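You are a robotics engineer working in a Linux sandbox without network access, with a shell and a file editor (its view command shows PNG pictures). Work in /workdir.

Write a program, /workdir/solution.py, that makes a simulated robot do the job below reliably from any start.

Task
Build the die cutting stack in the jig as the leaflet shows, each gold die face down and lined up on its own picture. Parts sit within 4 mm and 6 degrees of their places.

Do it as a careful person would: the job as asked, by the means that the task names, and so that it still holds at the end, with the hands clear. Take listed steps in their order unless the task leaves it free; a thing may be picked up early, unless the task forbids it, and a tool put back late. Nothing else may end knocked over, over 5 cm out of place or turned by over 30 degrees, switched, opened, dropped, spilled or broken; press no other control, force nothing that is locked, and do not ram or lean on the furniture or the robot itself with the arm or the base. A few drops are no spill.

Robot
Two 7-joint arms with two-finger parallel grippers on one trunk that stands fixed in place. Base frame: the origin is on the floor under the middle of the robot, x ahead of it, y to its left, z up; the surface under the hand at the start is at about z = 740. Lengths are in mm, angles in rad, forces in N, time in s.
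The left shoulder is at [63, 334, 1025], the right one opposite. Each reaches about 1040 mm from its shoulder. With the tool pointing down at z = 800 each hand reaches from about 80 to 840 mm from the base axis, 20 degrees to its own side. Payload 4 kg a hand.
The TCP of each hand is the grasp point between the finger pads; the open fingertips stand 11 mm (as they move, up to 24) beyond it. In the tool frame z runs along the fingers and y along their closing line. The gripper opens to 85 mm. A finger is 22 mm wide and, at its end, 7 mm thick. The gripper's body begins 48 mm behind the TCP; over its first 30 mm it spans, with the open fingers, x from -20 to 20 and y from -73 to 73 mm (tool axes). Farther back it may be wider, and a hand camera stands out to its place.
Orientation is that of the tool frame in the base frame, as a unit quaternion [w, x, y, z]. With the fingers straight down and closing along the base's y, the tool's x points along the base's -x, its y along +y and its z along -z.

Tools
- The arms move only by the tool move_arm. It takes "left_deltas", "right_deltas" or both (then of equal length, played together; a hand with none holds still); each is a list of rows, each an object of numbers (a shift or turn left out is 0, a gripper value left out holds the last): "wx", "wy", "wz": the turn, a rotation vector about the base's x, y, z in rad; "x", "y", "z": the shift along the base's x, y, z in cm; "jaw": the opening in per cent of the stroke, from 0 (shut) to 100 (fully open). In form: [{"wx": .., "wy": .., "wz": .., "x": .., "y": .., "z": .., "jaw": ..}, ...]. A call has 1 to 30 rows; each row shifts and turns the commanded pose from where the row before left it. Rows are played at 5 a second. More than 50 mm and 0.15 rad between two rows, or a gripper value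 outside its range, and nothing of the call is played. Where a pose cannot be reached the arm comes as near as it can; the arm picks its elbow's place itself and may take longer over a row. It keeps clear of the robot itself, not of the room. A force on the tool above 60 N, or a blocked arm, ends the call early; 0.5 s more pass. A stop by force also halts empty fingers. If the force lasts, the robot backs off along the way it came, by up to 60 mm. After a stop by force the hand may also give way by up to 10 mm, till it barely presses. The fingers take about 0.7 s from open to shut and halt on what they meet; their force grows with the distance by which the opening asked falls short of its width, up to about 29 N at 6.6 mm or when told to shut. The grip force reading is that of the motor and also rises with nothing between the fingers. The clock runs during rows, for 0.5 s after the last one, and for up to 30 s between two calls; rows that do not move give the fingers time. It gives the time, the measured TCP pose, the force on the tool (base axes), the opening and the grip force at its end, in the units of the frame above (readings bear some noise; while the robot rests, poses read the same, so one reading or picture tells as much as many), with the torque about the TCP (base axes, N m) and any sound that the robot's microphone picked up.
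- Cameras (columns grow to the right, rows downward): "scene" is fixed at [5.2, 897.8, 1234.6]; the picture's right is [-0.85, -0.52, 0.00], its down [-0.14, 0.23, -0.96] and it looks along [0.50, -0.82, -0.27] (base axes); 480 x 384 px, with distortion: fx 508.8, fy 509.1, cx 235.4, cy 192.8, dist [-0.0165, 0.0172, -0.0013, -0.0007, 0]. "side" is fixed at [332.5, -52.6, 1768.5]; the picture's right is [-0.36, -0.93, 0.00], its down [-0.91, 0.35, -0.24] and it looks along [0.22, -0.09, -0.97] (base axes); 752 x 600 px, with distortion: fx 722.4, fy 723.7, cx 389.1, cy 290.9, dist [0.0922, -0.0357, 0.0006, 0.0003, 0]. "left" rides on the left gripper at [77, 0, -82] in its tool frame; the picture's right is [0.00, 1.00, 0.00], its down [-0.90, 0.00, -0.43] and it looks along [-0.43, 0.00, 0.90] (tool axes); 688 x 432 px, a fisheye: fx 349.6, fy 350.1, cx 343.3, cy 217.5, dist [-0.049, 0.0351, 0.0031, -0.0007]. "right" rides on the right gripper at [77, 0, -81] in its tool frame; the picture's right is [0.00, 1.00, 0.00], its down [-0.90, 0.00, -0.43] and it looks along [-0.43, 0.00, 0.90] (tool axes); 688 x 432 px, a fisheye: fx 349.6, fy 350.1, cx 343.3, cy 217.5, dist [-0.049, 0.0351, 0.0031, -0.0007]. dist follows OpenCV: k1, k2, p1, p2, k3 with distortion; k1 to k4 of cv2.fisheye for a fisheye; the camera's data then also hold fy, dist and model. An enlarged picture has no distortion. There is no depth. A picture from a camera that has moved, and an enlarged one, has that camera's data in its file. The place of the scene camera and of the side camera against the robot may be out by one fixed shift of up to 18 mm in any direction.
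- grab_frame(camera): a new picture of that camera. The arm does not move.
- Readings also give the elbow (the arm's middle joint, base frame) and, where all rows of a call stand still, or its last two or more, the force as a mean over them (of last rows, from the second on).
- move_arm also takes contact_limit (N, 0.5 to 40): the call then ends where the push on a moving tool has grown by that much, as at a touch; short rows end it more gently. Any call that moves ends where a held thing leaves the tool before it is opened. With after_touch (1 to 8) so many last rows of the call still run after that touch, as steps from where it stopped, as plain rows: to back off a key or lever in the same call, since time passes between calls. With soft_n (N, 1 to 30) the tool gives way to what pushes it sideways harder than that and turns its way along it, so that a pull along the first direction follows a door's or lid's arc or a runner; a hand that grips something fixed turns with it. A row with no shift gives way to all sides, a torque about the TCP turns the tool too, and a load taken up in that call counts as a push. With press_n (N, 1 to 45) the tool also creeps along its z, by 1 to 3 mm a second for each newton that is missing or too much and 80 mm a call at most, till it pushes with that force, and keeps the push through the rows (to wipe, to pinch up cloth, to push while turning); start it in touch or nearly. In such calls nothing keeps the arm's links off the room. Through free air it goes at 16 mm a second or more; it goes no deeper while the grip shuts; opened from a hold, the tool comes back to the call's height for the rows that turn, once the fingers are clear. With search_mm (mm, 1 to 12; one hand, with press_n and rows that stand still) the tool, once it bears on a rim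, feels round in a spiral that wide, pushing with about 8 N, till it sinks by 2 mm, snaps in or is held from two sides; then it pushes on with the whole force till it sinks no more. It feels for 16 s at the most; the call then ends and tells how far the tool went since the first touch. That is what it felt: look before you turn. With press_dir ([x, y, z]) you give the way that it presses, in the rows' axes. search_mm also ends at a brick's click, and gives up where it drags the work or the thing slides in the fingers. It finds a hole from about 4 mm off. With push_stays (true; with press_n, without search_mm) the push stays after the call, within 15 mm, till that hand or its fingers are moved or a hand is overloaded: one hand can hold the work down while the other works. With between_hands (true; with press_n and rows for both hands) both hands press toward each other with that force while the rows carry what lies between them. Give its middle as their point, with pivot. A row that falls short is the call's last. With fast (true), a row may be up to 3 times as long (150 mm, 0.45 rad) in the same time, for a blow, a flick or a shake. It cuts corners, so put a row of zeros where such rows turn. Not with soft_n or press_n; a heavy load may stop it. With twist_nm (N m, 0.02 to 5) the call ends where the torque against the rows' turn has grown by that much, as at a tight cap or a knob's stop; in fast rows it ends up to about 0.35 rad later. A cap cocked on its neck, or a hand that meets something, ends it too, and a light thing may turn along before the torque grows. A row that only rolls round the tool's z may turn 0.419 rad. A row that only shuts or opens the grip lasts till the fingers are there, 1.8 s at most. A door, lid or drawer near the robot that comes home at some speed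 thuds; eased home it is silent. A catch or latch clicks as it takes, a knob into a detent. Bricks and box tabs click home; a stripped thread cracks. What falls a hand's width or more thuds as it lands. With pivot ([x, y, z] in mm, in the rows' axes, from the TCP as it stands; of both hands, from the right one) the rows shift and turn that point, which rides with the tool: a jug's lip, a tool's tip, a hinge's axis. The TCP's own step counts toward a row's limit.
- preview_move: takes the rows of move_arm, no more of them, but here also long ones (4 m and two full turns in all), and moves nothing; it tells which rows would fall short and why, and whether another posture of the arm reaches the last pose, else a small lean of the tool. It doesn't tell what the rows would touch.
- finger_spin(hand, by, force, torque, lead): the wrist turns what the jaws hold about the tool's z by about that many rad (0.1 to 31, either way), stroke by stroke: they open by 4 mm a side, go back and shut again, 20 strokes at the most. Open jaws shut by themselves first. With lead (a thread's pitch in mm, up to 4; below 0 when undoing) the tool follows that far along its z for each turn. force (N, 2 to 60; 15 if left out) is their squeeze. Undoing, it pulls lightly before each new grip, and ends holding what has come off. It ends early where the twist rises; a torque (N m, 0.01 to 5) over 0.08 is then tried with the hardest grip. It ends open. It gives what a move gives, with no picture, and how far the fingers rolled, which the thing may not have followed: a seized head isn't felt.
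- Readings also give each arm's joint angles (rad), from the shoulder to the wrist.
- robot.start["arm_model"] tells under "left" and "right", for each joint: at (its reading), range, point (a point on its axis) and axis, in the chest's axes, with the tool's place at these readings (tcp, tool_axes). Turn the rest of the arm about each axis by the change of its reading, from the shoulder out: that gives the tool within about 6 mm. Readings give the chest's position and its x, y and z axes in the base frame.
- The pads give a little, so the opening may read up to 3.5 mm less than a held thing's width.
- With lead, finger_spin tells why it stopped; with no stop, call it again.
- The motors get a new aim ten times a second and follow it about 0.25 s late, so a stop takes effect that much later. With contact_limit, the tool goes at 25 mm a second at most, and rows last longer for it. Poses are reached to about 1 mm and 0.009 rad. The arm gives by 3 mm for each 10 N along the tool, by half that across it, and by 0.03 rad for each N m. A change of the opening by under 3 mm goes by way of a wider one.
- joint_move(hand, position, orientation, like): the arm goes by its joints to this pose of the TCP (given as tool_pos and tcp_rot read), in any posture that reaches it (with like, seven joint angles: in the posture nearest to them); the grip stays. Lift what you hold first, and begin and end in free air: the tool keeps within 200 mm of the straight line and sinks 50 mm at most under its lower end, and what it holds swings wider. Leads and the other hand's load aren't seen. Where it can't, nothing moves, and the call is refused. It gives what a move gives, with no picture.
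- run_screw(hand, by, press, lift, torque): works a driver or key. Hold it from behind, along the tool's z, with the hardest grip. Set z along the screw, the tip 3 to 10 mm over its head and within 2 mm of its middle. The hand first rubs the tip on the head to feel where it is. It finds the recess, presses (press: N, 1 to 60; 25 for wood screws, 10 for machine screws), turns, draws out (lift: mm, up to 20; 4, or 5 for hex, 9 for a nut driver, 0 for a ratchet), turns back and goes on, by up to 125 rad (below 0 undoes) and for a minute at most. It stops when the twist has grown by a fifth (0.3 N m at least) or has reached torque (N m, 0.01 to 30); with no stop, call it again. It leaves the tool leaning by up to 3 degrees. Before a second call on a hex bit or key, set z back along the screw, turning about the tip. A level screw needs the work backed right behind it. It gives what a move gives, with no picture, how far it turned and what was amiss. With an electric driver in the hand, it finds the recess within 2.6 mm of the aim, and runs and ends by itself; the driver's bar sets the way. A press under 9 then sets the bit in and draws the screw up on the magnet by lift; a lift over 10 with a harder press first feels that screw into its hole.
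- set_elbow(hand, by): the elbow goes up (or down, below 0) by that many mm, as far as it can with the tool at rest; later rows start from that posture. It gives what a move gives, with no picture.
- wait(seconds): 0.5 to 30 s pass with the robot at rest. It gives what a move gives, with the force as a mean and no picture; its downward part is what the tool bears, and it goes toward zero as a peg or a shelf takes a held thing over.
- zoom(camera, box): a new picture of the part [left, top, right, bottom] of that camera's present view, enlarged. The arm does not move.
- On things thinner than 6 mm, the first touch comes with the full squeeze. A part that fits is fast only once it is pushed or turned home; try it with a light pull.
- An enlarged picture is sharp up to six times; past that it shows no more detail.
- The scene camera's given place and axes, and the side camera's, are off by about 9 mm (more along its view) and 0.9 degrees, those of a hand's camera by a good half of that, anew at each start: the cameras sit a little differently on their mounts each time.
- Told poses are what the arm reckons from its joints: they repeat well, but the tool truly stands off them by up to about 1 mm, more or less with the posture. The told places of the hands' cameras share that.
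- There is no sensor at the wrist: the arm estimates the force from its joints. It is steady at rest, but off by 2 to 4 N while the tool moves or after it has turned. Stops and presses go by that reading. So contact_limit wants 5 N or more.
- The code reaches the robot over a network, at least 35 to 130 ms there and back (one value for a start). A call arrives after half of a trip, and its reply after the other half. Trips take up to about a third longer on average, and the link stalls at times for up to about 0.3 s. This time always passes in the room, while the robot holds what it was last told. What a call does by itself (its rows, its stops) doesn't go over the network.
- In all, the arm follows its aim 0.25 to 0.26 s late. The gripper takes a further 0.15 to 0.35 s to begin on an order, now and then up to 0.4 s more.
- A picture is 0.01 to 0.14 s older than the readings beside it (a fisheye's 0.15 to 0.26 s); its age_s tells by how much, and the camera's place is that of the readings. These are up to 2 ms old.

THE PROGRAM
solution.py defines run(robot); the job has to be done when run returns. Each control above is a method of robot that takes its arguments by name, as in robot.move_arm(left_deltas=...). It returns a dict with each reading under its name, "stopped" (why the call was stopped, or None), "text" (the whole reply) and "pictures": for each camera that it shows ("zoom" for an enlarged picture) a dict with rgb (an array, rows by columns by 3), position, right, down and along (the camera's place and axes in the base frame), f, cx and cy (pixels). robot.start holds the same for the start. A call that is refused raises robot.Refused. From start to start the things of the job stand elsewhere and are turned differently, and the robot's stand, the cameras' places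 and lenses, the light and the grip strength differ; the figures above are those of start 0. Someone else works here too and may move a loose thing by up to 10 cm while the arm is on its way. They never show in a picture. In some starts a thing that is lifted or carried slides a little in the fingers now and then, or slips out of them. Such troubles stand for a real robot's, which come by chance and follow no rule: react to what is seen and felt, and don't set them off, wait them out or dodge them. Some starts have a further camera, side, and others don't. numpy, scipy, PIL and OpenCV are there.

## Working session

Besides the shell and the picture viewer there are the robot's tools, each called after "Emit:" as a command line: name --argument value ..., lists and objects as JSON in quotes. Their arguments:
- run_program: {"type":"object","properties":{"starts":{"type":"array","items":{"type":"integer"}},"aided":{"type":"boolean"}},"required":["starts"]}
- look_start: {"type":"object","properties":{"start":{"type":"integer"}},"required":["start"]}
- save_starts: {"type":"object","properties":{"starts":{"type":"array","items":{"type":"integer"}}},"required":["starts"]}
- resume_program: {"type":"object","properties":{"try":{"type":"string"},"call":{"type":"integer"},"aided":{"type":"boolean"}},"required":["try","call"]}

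Start 0 reads:
time_s: 0.0
left_tool_pos: [373.6, 44.6, 1044.1]
left_tcp_rot: [0.0, 0.0, 1.0, 0.0]
left_contact_force: [0.0, 0.0, 0.0]
left_ft_torque: [0.0, 0.0, 0.0]
left_finger_gap: 85.3
left_gripper_force: 0.1
left_joint angles: [0.641, 0.291, -0.129, 1.522, 0.038, 1.33, 2.37]
left_elbow: [158.9, 263.0, 1428.1]
right_tool_pos: [414.5, -352.6, 1107.4]
right_tcp_rot: [0.002, 0.001, 1.0, 0.0]
right_contact_force: [0.0, 0.0, 0.0]
right_ft_torque: [0.0, 0.0, 0.0]
right_finger_gap: 85.3
right_gripper_force: 0.1
right_joint angles: [1.997, -0.621, 1.312, 1.587, 0.606, 1.703, 2.494]
right_elbow: [168.1, -544.0, 1371.0]
chest position: [-0.0, -0.0, 1024.8]
chest axes: [[1.0, -0.0002, 0.0], [0.0002, 1.0, 0.0], [0.0, 0.0, 1.0]]
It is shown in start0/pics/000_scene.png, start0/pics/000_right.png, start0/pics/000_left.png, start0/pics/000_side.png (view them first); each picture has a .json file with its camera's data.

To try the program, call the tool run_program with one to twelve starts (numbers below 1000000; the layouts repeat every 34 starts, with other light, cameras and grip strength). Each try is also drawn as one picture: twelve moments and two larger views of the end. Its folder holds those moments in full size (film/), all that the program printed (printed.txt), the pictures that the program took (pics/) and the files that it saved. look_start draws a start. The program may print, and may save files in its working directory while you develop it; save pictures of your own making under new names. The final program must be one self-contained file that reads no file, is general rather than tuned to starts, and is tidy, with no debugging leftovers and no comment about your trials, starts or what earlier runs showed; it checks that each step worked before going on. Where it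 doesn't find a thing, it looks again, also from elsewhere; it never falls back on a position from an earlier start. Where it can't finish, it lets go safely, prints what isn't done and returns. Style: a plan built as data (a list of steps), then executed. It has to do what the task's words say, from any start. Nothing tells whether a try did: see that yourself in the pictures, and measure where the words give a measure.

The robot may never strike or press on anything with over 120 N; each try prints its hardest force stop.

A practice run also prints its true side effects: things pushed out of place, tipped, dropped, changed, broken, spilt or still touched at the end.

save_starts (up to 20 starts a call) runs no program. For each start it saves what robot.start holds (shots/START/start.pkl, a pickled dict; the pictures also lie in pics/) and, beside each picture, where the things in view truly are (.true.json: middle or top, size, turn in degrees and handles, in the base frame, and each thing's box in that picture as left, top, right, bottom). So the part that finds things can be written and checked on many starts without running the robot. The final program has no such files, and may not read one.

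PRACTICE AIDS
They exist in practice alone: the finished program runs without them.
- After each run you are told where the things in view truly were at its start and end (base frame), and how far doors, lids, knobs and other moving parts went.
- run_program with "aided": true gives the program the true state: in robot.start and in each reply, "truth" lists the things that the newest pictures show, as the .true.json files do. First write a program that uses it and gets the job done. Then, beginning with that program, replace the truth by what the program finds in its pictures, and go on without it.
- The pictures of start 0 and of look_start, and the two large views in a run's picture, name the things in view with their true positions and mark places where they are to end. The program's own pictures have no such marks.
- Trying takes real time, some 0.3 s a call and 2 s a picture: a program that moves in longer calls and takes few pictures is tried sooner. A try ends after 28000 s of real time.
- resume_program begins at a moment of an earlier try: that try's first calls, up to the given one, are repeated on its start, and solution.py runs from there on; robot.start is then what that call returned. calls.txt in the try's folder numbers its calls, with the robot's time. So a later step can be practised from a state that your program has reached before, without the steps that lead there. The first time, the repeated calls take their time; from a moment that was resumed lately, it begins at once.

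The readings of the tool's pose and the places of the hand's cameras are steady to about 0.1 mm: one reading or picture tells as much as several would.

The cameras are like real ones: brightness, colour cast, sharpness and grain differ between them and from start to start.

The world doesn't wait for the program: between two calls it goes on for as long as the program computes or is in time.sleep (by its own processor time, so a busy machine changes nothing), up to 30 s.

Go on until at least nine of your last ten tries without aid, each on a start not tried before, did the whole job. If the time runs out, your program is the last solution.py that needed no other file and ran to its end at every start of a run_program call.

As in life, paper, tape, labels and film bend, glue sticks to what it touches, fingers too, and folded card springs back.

```bash
cd /workdir; ls -laR . | head -50; cat start0/pics/*.json; nproc; free -g; python3 -c "import cv2,scipy,numpy,sys;print(cv2.__version__,scipy.__version__,numpy.__version__,sys.version)"
```

```text
.:
total 16
drwxr-xr-x  4 agent agent 4096 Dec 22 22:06 .
drwxr-xr-x 22 root  root  4096 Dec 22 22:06 ..
drwxr-xr-x  2 agent agent 4096 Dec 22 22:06 pics
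drwxr-xr-x  3 agent agent 4096 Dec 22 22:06 start0

./pics:
total 8
drwxr-xr-x 2 agent agent 4096 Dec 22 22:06 .
drwxr-xr-x 4 agent agent 4096 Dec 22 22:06 ..

./start0:
total 12
drwxr-xr-x 3 agent agent 4096 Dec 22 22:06 .
drwxr-xr-x 4 agent agent 4096 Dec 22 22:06 ..
drwxr-xr-x 2 agent agent 4096 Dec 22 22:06 pics

./start0/pics:
total 1812
drwxr-xr-x 2 agent agent   4096 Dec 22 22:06 .
drwxr-xr-x 3 agent agent   4096 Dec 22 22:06 ..
-rw-r--r-- 1 agent agent    266 Jan  1  1970 000_left.json
-rw-r--r-- 1 agent agent 455327 Jan  1  1970 000_left.png
-rw-r--r-- 1 agent agent    270 Jan  1  1970 000_right.json
-rw-r--r-- 1 agent agent 379427 Jan  1  1970 000_right.png
-rw-r--r-- 1 agent agent    273 Jan  1  1970 000_scene.json
-rw-r--r-- 1 agent agent 270017 Jan  1  1970 000_scene.png
-rw-r--r-- 1 agent agent    272 Jan  1  1970 000_side.json
-rw-r--r-- 1 agent agent 718237 Jan  1  1970 000_side.png
{"position": [296.1, 44.8, 1125.2], "right": [0.0006, 1.0, 0.0008], "down": [0.903, -0.0009, 0.4297], "along": [0.4297, 0.0005, -0.903], "f": 349.6, "cx": 343.3, "cy": 217.5, "fy": 350.1, "dist": [-0.049, 0.0351, 0.0031, -0.0007], "model": "fisheye", "age_s": 0.233}{"position": [336.8, -353.4, 1187.5], "right": [0.0014, 1.0, 0.0009], "down": [0.9013, -0.0017, 0.4331], "along": [0.4331, 0.0003, -0.9013], "f": 349.6, "cx": 343.3, "cy": 217.5, "fy": 350.1, "dist": [-0.049, 0.0351, 0.0031, -0.0007], "model": "fisheye", "age_s": 0.219}{"position": [5.2, 897.8, 1234.6], "right": [-0.852, -0.5235, 0.0], "down": [-0.1425, 0.2319, -0.9622], "along": [0.5037, -0.8199, -0.2722], "f": 508.8, "cx": 235.4, "cy": 192.8, "fy": 509.1, "dist": [-0.0165, 0.0172, -0.0013, -0.0007, 0], "model": "radial", "age_s": 0.11}{"position": [332.5, -52.6, 1768.5], "right": [-0.3574, -0.934, 0.0], "down": [-0.9069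, 0.347, -0.2388], "along": [0.223, -0.0853, -0.9711], "f": 722.4, "cx": 389.1, "cy": 290.9, "fy": 723.7, "dist": [0.0922, -0.0357, 0.0006, 0.0003, 0], "model": "radial", "age_s": 0.126}2
               total        used        free      shared  buff/cache   available
Mem:               3           0           3           0           0           3
Swap:              0           0           0
4.12.0 1.16.1 2.3.5 3.13.15 (main, Aug  5 2026, 12:25:43) [GCC 15.3.0]
```

View /workdir/start0/pics/000_scene.png

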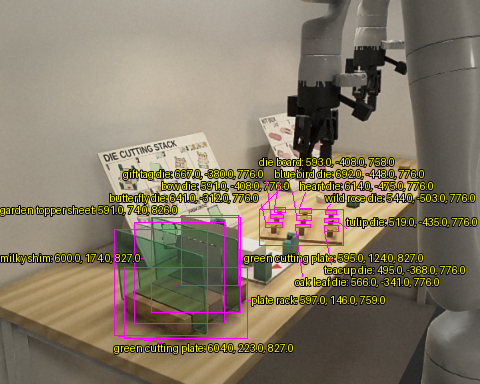

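View /workdir/start0/pics/000_side.png

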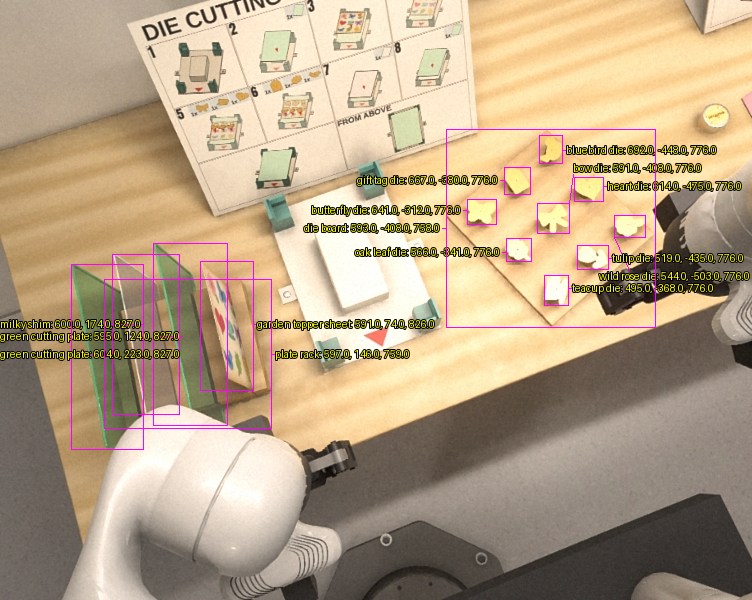

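View /workdir/start0/pics/000_left.png

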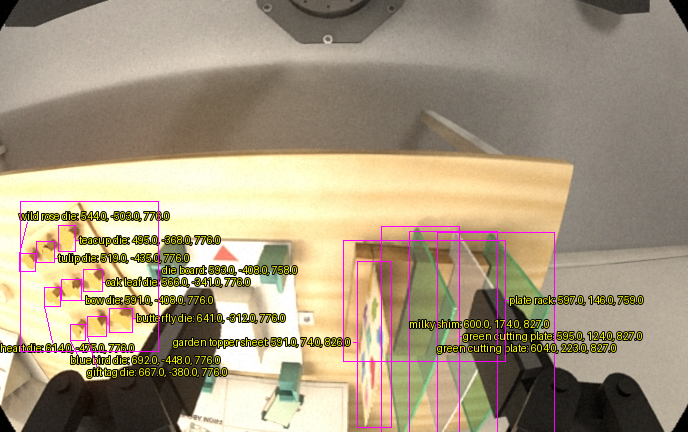

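View /workdir/start0/pics/000_right.png

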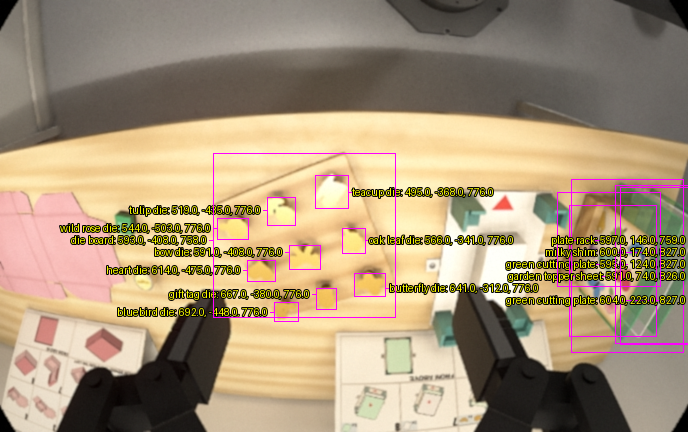

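Emit:
save_starts --starts '[0,1,2,3,4,5,6,7,8,9,10,11,12,13,14,15,16,17,18,19]'

```text
shots/0: start.pkl, pics/000_scene.true.json, pics/000_right.true.json, pics/000_left.true.json, pics/000_side.true.json
shots/1: start.pkl, pics/000_scene.true.json, pics/000_right.true.json, pics/000_left.true.json, pics/000_side.true.json
shots/2: start.pkl, pics/000_scene.true.json, pics/000_right.true.json, pics/000_left.true.json, pics/000_side.true.json
shots/3: start.pkl, pics/000_scene.true.json, pics/000_right.true.json, pics/000_left.true.json, pics/000_side.true.json
shots/4: start.pkl, pics/000_scene.true.json, pics/000_right.true.json, pics/000_left.true.json, pics/000_side.true.json
shots/5: start.pkl, pics/000_scene.true.json, pics/000_right.true.json, pics/000_left.true.json, pics/000_side.true.json
shots/6: start.pkl, pics/000_scene.true.json, pics/000_right.true.json, pics/000_left.true.json, pics/000_side.true.json
shots/7: start.pkl, pics/000_scene.true.json, pics/000_right.true.json, pics/000_left.true.json, pics/000_side.true.json
shots/8: start.pkl, pics/000_scene.true.json, pics/000_right.true.json, pics/000_left.true.json, pics/000_side.true.json
shots/9: start.pkl, pics/000_scene.true.json, pics/000_right.true.json, pics/000_left.true.json, pics/000_side.true.json
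shots/10: start.pkl, pics/000_scene.true.json, pics/000_right.true.json, pics/000_left.true.json, pics/000_side.true.json
shots/11: start.pkl, pics/000_scene.true.json, pics/000_right.true.json, pics/000_left.true.json, pics/000_side.true.json
shots/12: start.pkl, pics/000_scene.true.json, pics/000_right.true.json, pics/000_left.true.json, pics/000_side.true.json
shots/13: start.pkl, pics/000_scene.true.json, pics/000_right.true.json, pics/000_left.true.json, pics/000_side.true.json
shots/14: start.pkl, pics/000_scene.true.json, pics/000_right.true.json, pics/000_left.true.json, pics/000_side.true.json
shots/15: start.pkl, pics/000_scene.true.json, pics/000_right.true.json, pics/000_left.true.json, pics/000_side.true.json
shots/16: start.pkl, pics/000_scene.true.json, pics/000_right.true.json, pics/000_left.true.json, pics/000_side.true.json
shots/17: start.pkl, pics/000_scene.true.json, pics/000_right.true.json, pics/000_left.true.json, pics/000_side.true.json
shots/18: start.pkl, pics/000_scene.true.json, pics/000_right.true.json, pics/000_left.true.json, pics/000_side.true.json
shots/19: start.pkl, pics/000_scene.true.json, pics/000_right.true.json, pics/000_left.true.json, pics/000_side.true.json
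```

Emit:
save_starts --starts '[20,21,22,23,24,25,26,27,28,29,30,31,32,33]'

```text
shots/20: start.pkl, pics/000_scene.true.json, pics/000_right.true.json, pics/000_left.true.json, pics/000_side.true.json
shots/21: start.pkl, pics/000_scene.true.json, pics/000_right.true.json, pics/000_left.true.json, pics/000_side.true.json
shots/22: start.pkl, pics/000_scene.true.json, pics/000_right.true.json, pics/000_left.true.json, pics/000_side.true.json
shots/23: start.pkl, pics/000_scene.true.json, pics/000_right.true.json, pics/000_left.true.json, pics/000_side.true.json
shots/24: start.pkl, pics/000_scene.true.json, pics/000_right.true.json, pics/000_left.true.json, pics/000_side.true.json
shots/25: start.pkl, pics/000_scene.true.json, pics/000_right.true.json, pics/000_left.true.json, pics/000_side.true.json
shots/26: start.pkl, pics/000_scene.true.json, pics/000_right.true.json, pics/000_left.true.json, pics/000_side.true.json
shots/27: start.pkl, pics/000_scene.true.json, pics/000_right.true.json, pics/000_left.true.json, pics/000_side.true.json
shots/28: start.pkl, pics/000_scene.true.json, pics/000_right.true.json, pics/000_left.true.json, pics/000_side.true.json
shots/29: start.pkl, pics/000_scene.true.json, pics/000_right.true.json, pics/000_left.true.json, pics/000_side.true.json
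shots/30: start.pkl, pics/000_scene.true.json, pics/000_right.true.json, pics/000_left.true.json, pics/000_side.true.json
shots/31: start.pkl, pics/000_scene.true.json, pics/000_right.true.json, pics/000_left.true.json, pics/000_side.true.json
shots/32: start.pkl, pics/000_scene.true.json, pics/000_right.true.json, pics/000_left.true.json, pics/000_side.true.json
shots/33: start.pkl, pics/000_scene.true.json, pics/000_right.true.json, pics/000_left.true.json, pics/000_side.true.json
```

```bash
cd /workdir; ls -la shots/0 shots/0/pics; cat shots/0/pics/000_side.true.json; echo; python3 -c "
import pickle
s=pickle.load(open('shots/0/start.pkl','rb'))
for k,v in s.items():
    if k=='pictures':
        for c,p in v.items(): print(c,{a:(b if a!='rgb' else b.shape) for a,b in p.items()})
    else: print(k,repr(v))
"
```

```text
shots/0:
total 3624
drwxr-xr-x  3 agent agent    4096 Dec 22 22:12 .
drwxr-xr-x 36 agent agent    4096 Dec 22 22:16 ..
drwxr-xr-x  2 agent agent    4096 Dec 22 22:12 pics
-rw-r--r--  1 agent agent 3695355 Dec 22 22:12 start.pkl

shots/0/pics:
total 1836
drwxr-xr-x 2 agent agent   4096 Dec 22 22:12 .
drwxr-xr-x 3 agent agent   4096 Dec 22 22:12 ..
-rw-r--r-- 1 agent agent    266 Jan  1  1970 000_left.json
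-rw-r--r-- 1 agent agent 463830 Jan  1  1970 000_left.png
-rw-r--r-- 1 agent agent   2593 Jan  1  1970 000_left.true.json
-rw-r--r-- 1 agent agent    270 Jan  1  1970 000_right.json
-rw-r--r-- 1 agent agent 370951 Jan  1  1970 000_right.png
-rw-r--r-- 1 agent agent   2608 Jan  1  1970 000_right.true.json
-rw-r--r-- 1 agent agent    273 Jan  1  1970 000_scene.json
-rw-r--r-- 1 agent agent 258935 Jan  1  1970 000_scene.png
-rw-r--r-- 1 agent agent   2608 Jan  1  1970 000_scene.true.json
-rw-r--r-- 1 agent agent    272 Jan  1  1970 000_side.json
-rw-r--r-- 1 agent agent 735158 Jan  1  1970 000_side.png
-rw-r--r-- 1 agent agent   2607 Jan  1  1970 000_side.true.json
{"time_s": 0.0, "things": [{"name": "green cutting plate", "centre": [595.0, 124.0, 827.0], "size": [155.0, 229.0, 3.0], "yaw": -95.0, "tilt": 88, "foot_top_z": [750.0, 905.0], "box": [153, 243, 227, 425]}, {"name": "garden topper sheet", "centre": [591.0, 74.0, 826.0], "size": [152.0, 152.0, 0.0], "yaw": -95.0, "tilt": 88, "foot_top_z": [750.0, 902.0], "box": [200, 261, 253, 390]}, {"name": "wild rose die", "centre": [544.0, -503.0, 776.0], "size": [34.0, 39.0, 1.0], "yaw": -45.0, "tilt": 0, "foot_top_z": [776.0, 777.0], "box": [614, 215, 645, 237]}, {"name": "butterfly die", "centre": [641.0, -312.0, 776.0], "size": [42.0, 33.0, 1.0], "yaw": -120.0, "tilt": 0, "foot_top_z": [776.0, 777.0], "box": [467, 199, 496, 224]}, {"name": "tulip die", "centre": [519.0, -435.0, 776.0], "size": [30.0, 44.0, 1.0], "yaw": -45.0, "tilt": 0, "foot_top_z": [776.0, 777.0], "box": [577, 245, 608, 269]}, {"name": "heart die", "centre": [614.0, -475.0, 776.0], "size": [42.0, 36.0, 1.0], "yaw": -97.0, "tilt": 0, "foot_top_z": [776.0, 777.0], "box": [574, 177, 603, 201]}, {"name": "teacup die", "centre": [495.0, -368.0, 776.0], "size":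 [42.0, 29.0, 1.0], "yaw": -35.0, "tilt": 0, "foot_top_z": [776.0, 777.0], "box": [544, 275, 568, 305]}, {"name": "bow die", "centre": [591.0, -408.0, 776.0], "size": [41.0, 36.0, 1.0], "yaw": -85.0, "tilt": 0, "foot_top_z": [776.0, 777.0], "box": [537, 203, 569, 233]}, {"name": "bluebird die", "centre": [692.0, -448.0, 776.0], "size": [44.0, 29.0, 1.0], "yaw": -50.0, "tilt": 0, "foot_top_z": [776.0, 777.0], "box": [539, 135, 562, 163]}, {"name": "oak leaf die", "centre": [566.0, -341.0, 776.0], "size": [30.0, 43.0, 1.0], "yaw": -65.0, "tilt": 0, "foot_top_z": [776.0, 777.0], "box": [506, 238, 531, 261]}, {"name": "gift tag die", "centre": [667.0, -380.0, 776.0], "size": [26.0, 38.0, 1.0], "yaw": -80.0, "tilt": 0, "foot_top_z": [776.0, 777.0], "box": [504, 167, 530, 194]}, {"name": "milky shim", "centre": [600.0, 174.0, 827.0], "size": [155.0, 229.0, 1.0], "yaw": -95.0, "tilt": 88, "foot_top_z": [750.0, 905.0], "box": [112, 254, 179, 414]}, {"name": "green cutting plate", "centre": [604.0, 223.0, 827.0], "size": [155.0, 229.0, 3.0], "yaw": -95.0, "tilt": 88, "foot_top_z": [750.0, 905.0], "box": [71, 264, 143, 449]}, {"name": "plate rack", "centre": [597.0, 146.0, 759.0], "size": [190.0, 160.0, 38.0], "yaw": -95.0, "tilt": 0, "foot_top_z": [740.0, 778.0], "box": [104, 279, 271, 428]}, {"name": "die board", "centre": [593.0, -408.0, 758.0], "size": [210.0, 225.0, 36.0], "yaw": -70.0, "tilt": 0, "foot_top_z": [740.0, 776.0], "box": [446, 129, 655, 327]}]}
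stopped None
text 'time_s: 0.0\nleft_tool_pos: [373.6, 44.6, 1044.1]\nleft_tcp_rot: [0.0, 0.0, 1.0, 0.0]\nleft_contact_force: [0.0, 0.0, 0.0]\nleft_ft_torque: [0.0, 0.0, 0.0]\nleft_finger_gap: 85.3\nleft_gripper_force: 0.1\nleft_joint angles: [0.641, 0.291, -0.129, 1.522, 0.038, 1.33, 2.37]\nleft_elbow: [158.9, 263.0, 1428.1]\nright_tool_pos: [414.5, -352.6, 1107.4]\nright_tcp_rot: [0.002, 0.001, 1.0, 0.0]\nright_contact_force: [0.0, 0.0, 0.0]\nright_ft_torque: [0.0, 0.0, 0.0]\nright_finger_gap: 85.3\nright_gripper_force: 0.1\nright_joint angles: [1.997, -0.621, 1.312, 1.587, 0.606, 1.703, 2.494]\nright_elbow: [168.1, -544.0, 1371.0]\nchest position: [-0.0, -0.0, 1024.8]\nchest axes: [[1.0, -0.0002, 0.0], [0.0002, 1.0, 0.0], [0.0, 0.0, 1.0]]'
time_s 0.0
left_tool_pos [373.6, 44.6, 1044.1]
left_tcp_rot [0.0, 0.0, 1.0, 0.0]
left_contact_force [0.0, 0.0, 0.0]
left_ft_torque [0.0, 0.0, 0.0]
left_finger_gap 85.3
left_gripper_force 0.1
left_joint angles [0.641, 0.291, -0.129, 1.522, 0.038, 1.33, 2.37]
left_elbow [158.9, 263.0, 1428.1]
right_tool_pos [414.5, -352.6, 1107.4]
right_tcp_rot [0.002, 0.001, 1.0, 0.0]
right_contact_force [0.0, 0.0, 0.0]
right_ft_torque [0.0, 0.0, 0.0]
right_finger_gap 85.3
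right_gripper_force 0.1
right_joint angles [1.997, -0.621, 1.312, 1.587, 0.606, 1.703, 2.494]
right_elbow [168.1, -544.0, 1371.0]
chest position [-0.0, -0.0, 1024.8]
chest axes [[1.0, -0.0002, 0.0], [0.0002, 1.0, 0.0], [0.0, 0.0, 1.0]]
scene {'position': array([   5.2,  897.8, 1234.6]), 'right': array([-0.852 , -0.5235,  0.    ]), 'down': array([-0.1425,  0.2319, -0.9622]), 'along': array([ 0.5037, -0.8199, -0.2722]), 'f': 508.8, 'cx': 235.4, 'cy': 192.8, 'fy': 509.1, 'dist': array([-0.0165,  0.0172, -0.0013, -0.0007,  0.    ]), 'model': 'radial', 'age_s': 0.11, 'rgb': (384, 480, 3)}
right {'position': array([ 336.8, -353.4, 1187.5]), 'right': array([1.4e-03, 1.0e+00, 9.0e-04]), 'down': array([ 0.9013, -0.0017,  0.4331]), 'along': array([ 4.331e-01,  3.000e-04, -9.013e-01]), 'f': 349.6, 'cx': 343.3, 'cy': 217.5, 'fy': 350.1, 'dist': array([-0.049 ,  0.0351,  0.0031, -0.0007]), 'model': 'fisheye', 'age_s': 0.219, 'rgb': (432, 688, 3)}
left {'position': array([ 296.1,   44.8, 1125.2]), 'right': array([6.e-04, 1.e+00, 8.e-04]), 'down': array([ 9.030e-01, -9.000e-04,  4.297e-01]), 'along': array([ 4.297e-01,  5.000e-04, -9.030e-01]), 'f': 349.6, 'cx': 343.3, 'cy': 217.5, 'fy': 350.1, 'dist': array([-0.049 ,  0.0351,  0.0031, -0.0007]), 'model': 'fisheye', 'age_s': 0.233, 'rgb': (432, 688, 3)}
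side {'position': array([ 332.5,  -52.6, 1768.5]), 'right': array([-0.3574, -0.934 ,  0.    ]), 'down': array([-0.9069,  0.347 , -0.2388]), 'along': array([ 0.223 , -0.0853, -0.9711]), 'f': 722.4, 'cx': 389.1, 'cy': 290.9, 'fy': 723.7, 'dist': array([ 0.0922, -0.0357,  0.0006,  0.0003,  0.    ]), 'model': 'radial', 'age_s': 0.126, 'rgb': (600, 752, 3)}
arm_model {'left': {'at': [0.64054, 0.29095, -0.12846, 1.52228, 0.0377, 1.33064, 2.36928], 'range': [[-3.05433, 3.05433], [-2.19911, 2.19911], [-3.05433, 3.05433], [0.03491, 2.53073], [-3.05433, 3.05433], [-2.04204, 2.04204], [-3.05433, 3.05433]], 'point': [[60.0, 330.0, -128.4], [63.2, 334.3, 0.0], [115.4, 303.3, 201.5], [159.4, 262.7, 403.3], [300.0, 116.8, 354.0], [373.6, 44.8, 328.8], [373.4, 44.7, 161.3]], 'axis': [[0.0, 0.0, -1.0], [0.5976, 0.8018, 0.0], [0.2301, -0.1715, 0.9579], [0.691, 0.7219, -0.0368], [0.6956, -0.6779, -0.2378], [0.6979, 0.7162, -0.0001], [0.0, -0.0001, -1.0]], 'slides': [False, False, False, False, False, False, False], 'tcp': [373.4, 44.7, 19.3], 'tool_axes': [[-1.0, 0.0003, 0.0], [0.0003, 1.0, -0.0001], [0.0, -0.0001, -1.0]]}, 'right': {'at': [1.99666, -0.62116, 1.31301, 1.58598, 0.60633, 1.70396, 2.49477], 'range': [[-3.05433, 3.05433], [-2.19911, 2.19911], [-3.05433, 3.05433], [0.03491, 2.53073], [-3.05433, 3.05433], [-2.04204, 2.04204], [-3.05433, 3.05433]], 'point': [[60.0, -330.0, -128.4], [64.9, -327.8, 0.0], [121.3, -436.7, 171.1], [168.3, -544.3, 345.7], [329.7, -416.1, 377.7], [413.4, -352.8, 392.1], [413.9, -352.6, 224.6]], 'axis': [[0.0, 0.0, 1.0], [-0.9107, -0.4131, 0.0], [-0.2405, 0.53, -0.8132], [-0.557, 0.6107, 0.5628], [-0.7912, -0.5963, -0.136], [-0.6016, 0.7988, -0.0021], [-0.0038, -0.0002, 1.0]], 'slides': [False, False, False, False, False, False, False], 'tcp': [414.5, -352.6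, 82.6], 'tool_axes': [[-1.0, 0.0012, -0.0038], [0.0012, 1.0, 0.0002], [0.0038, 0.0002, -1.0]]}}
```

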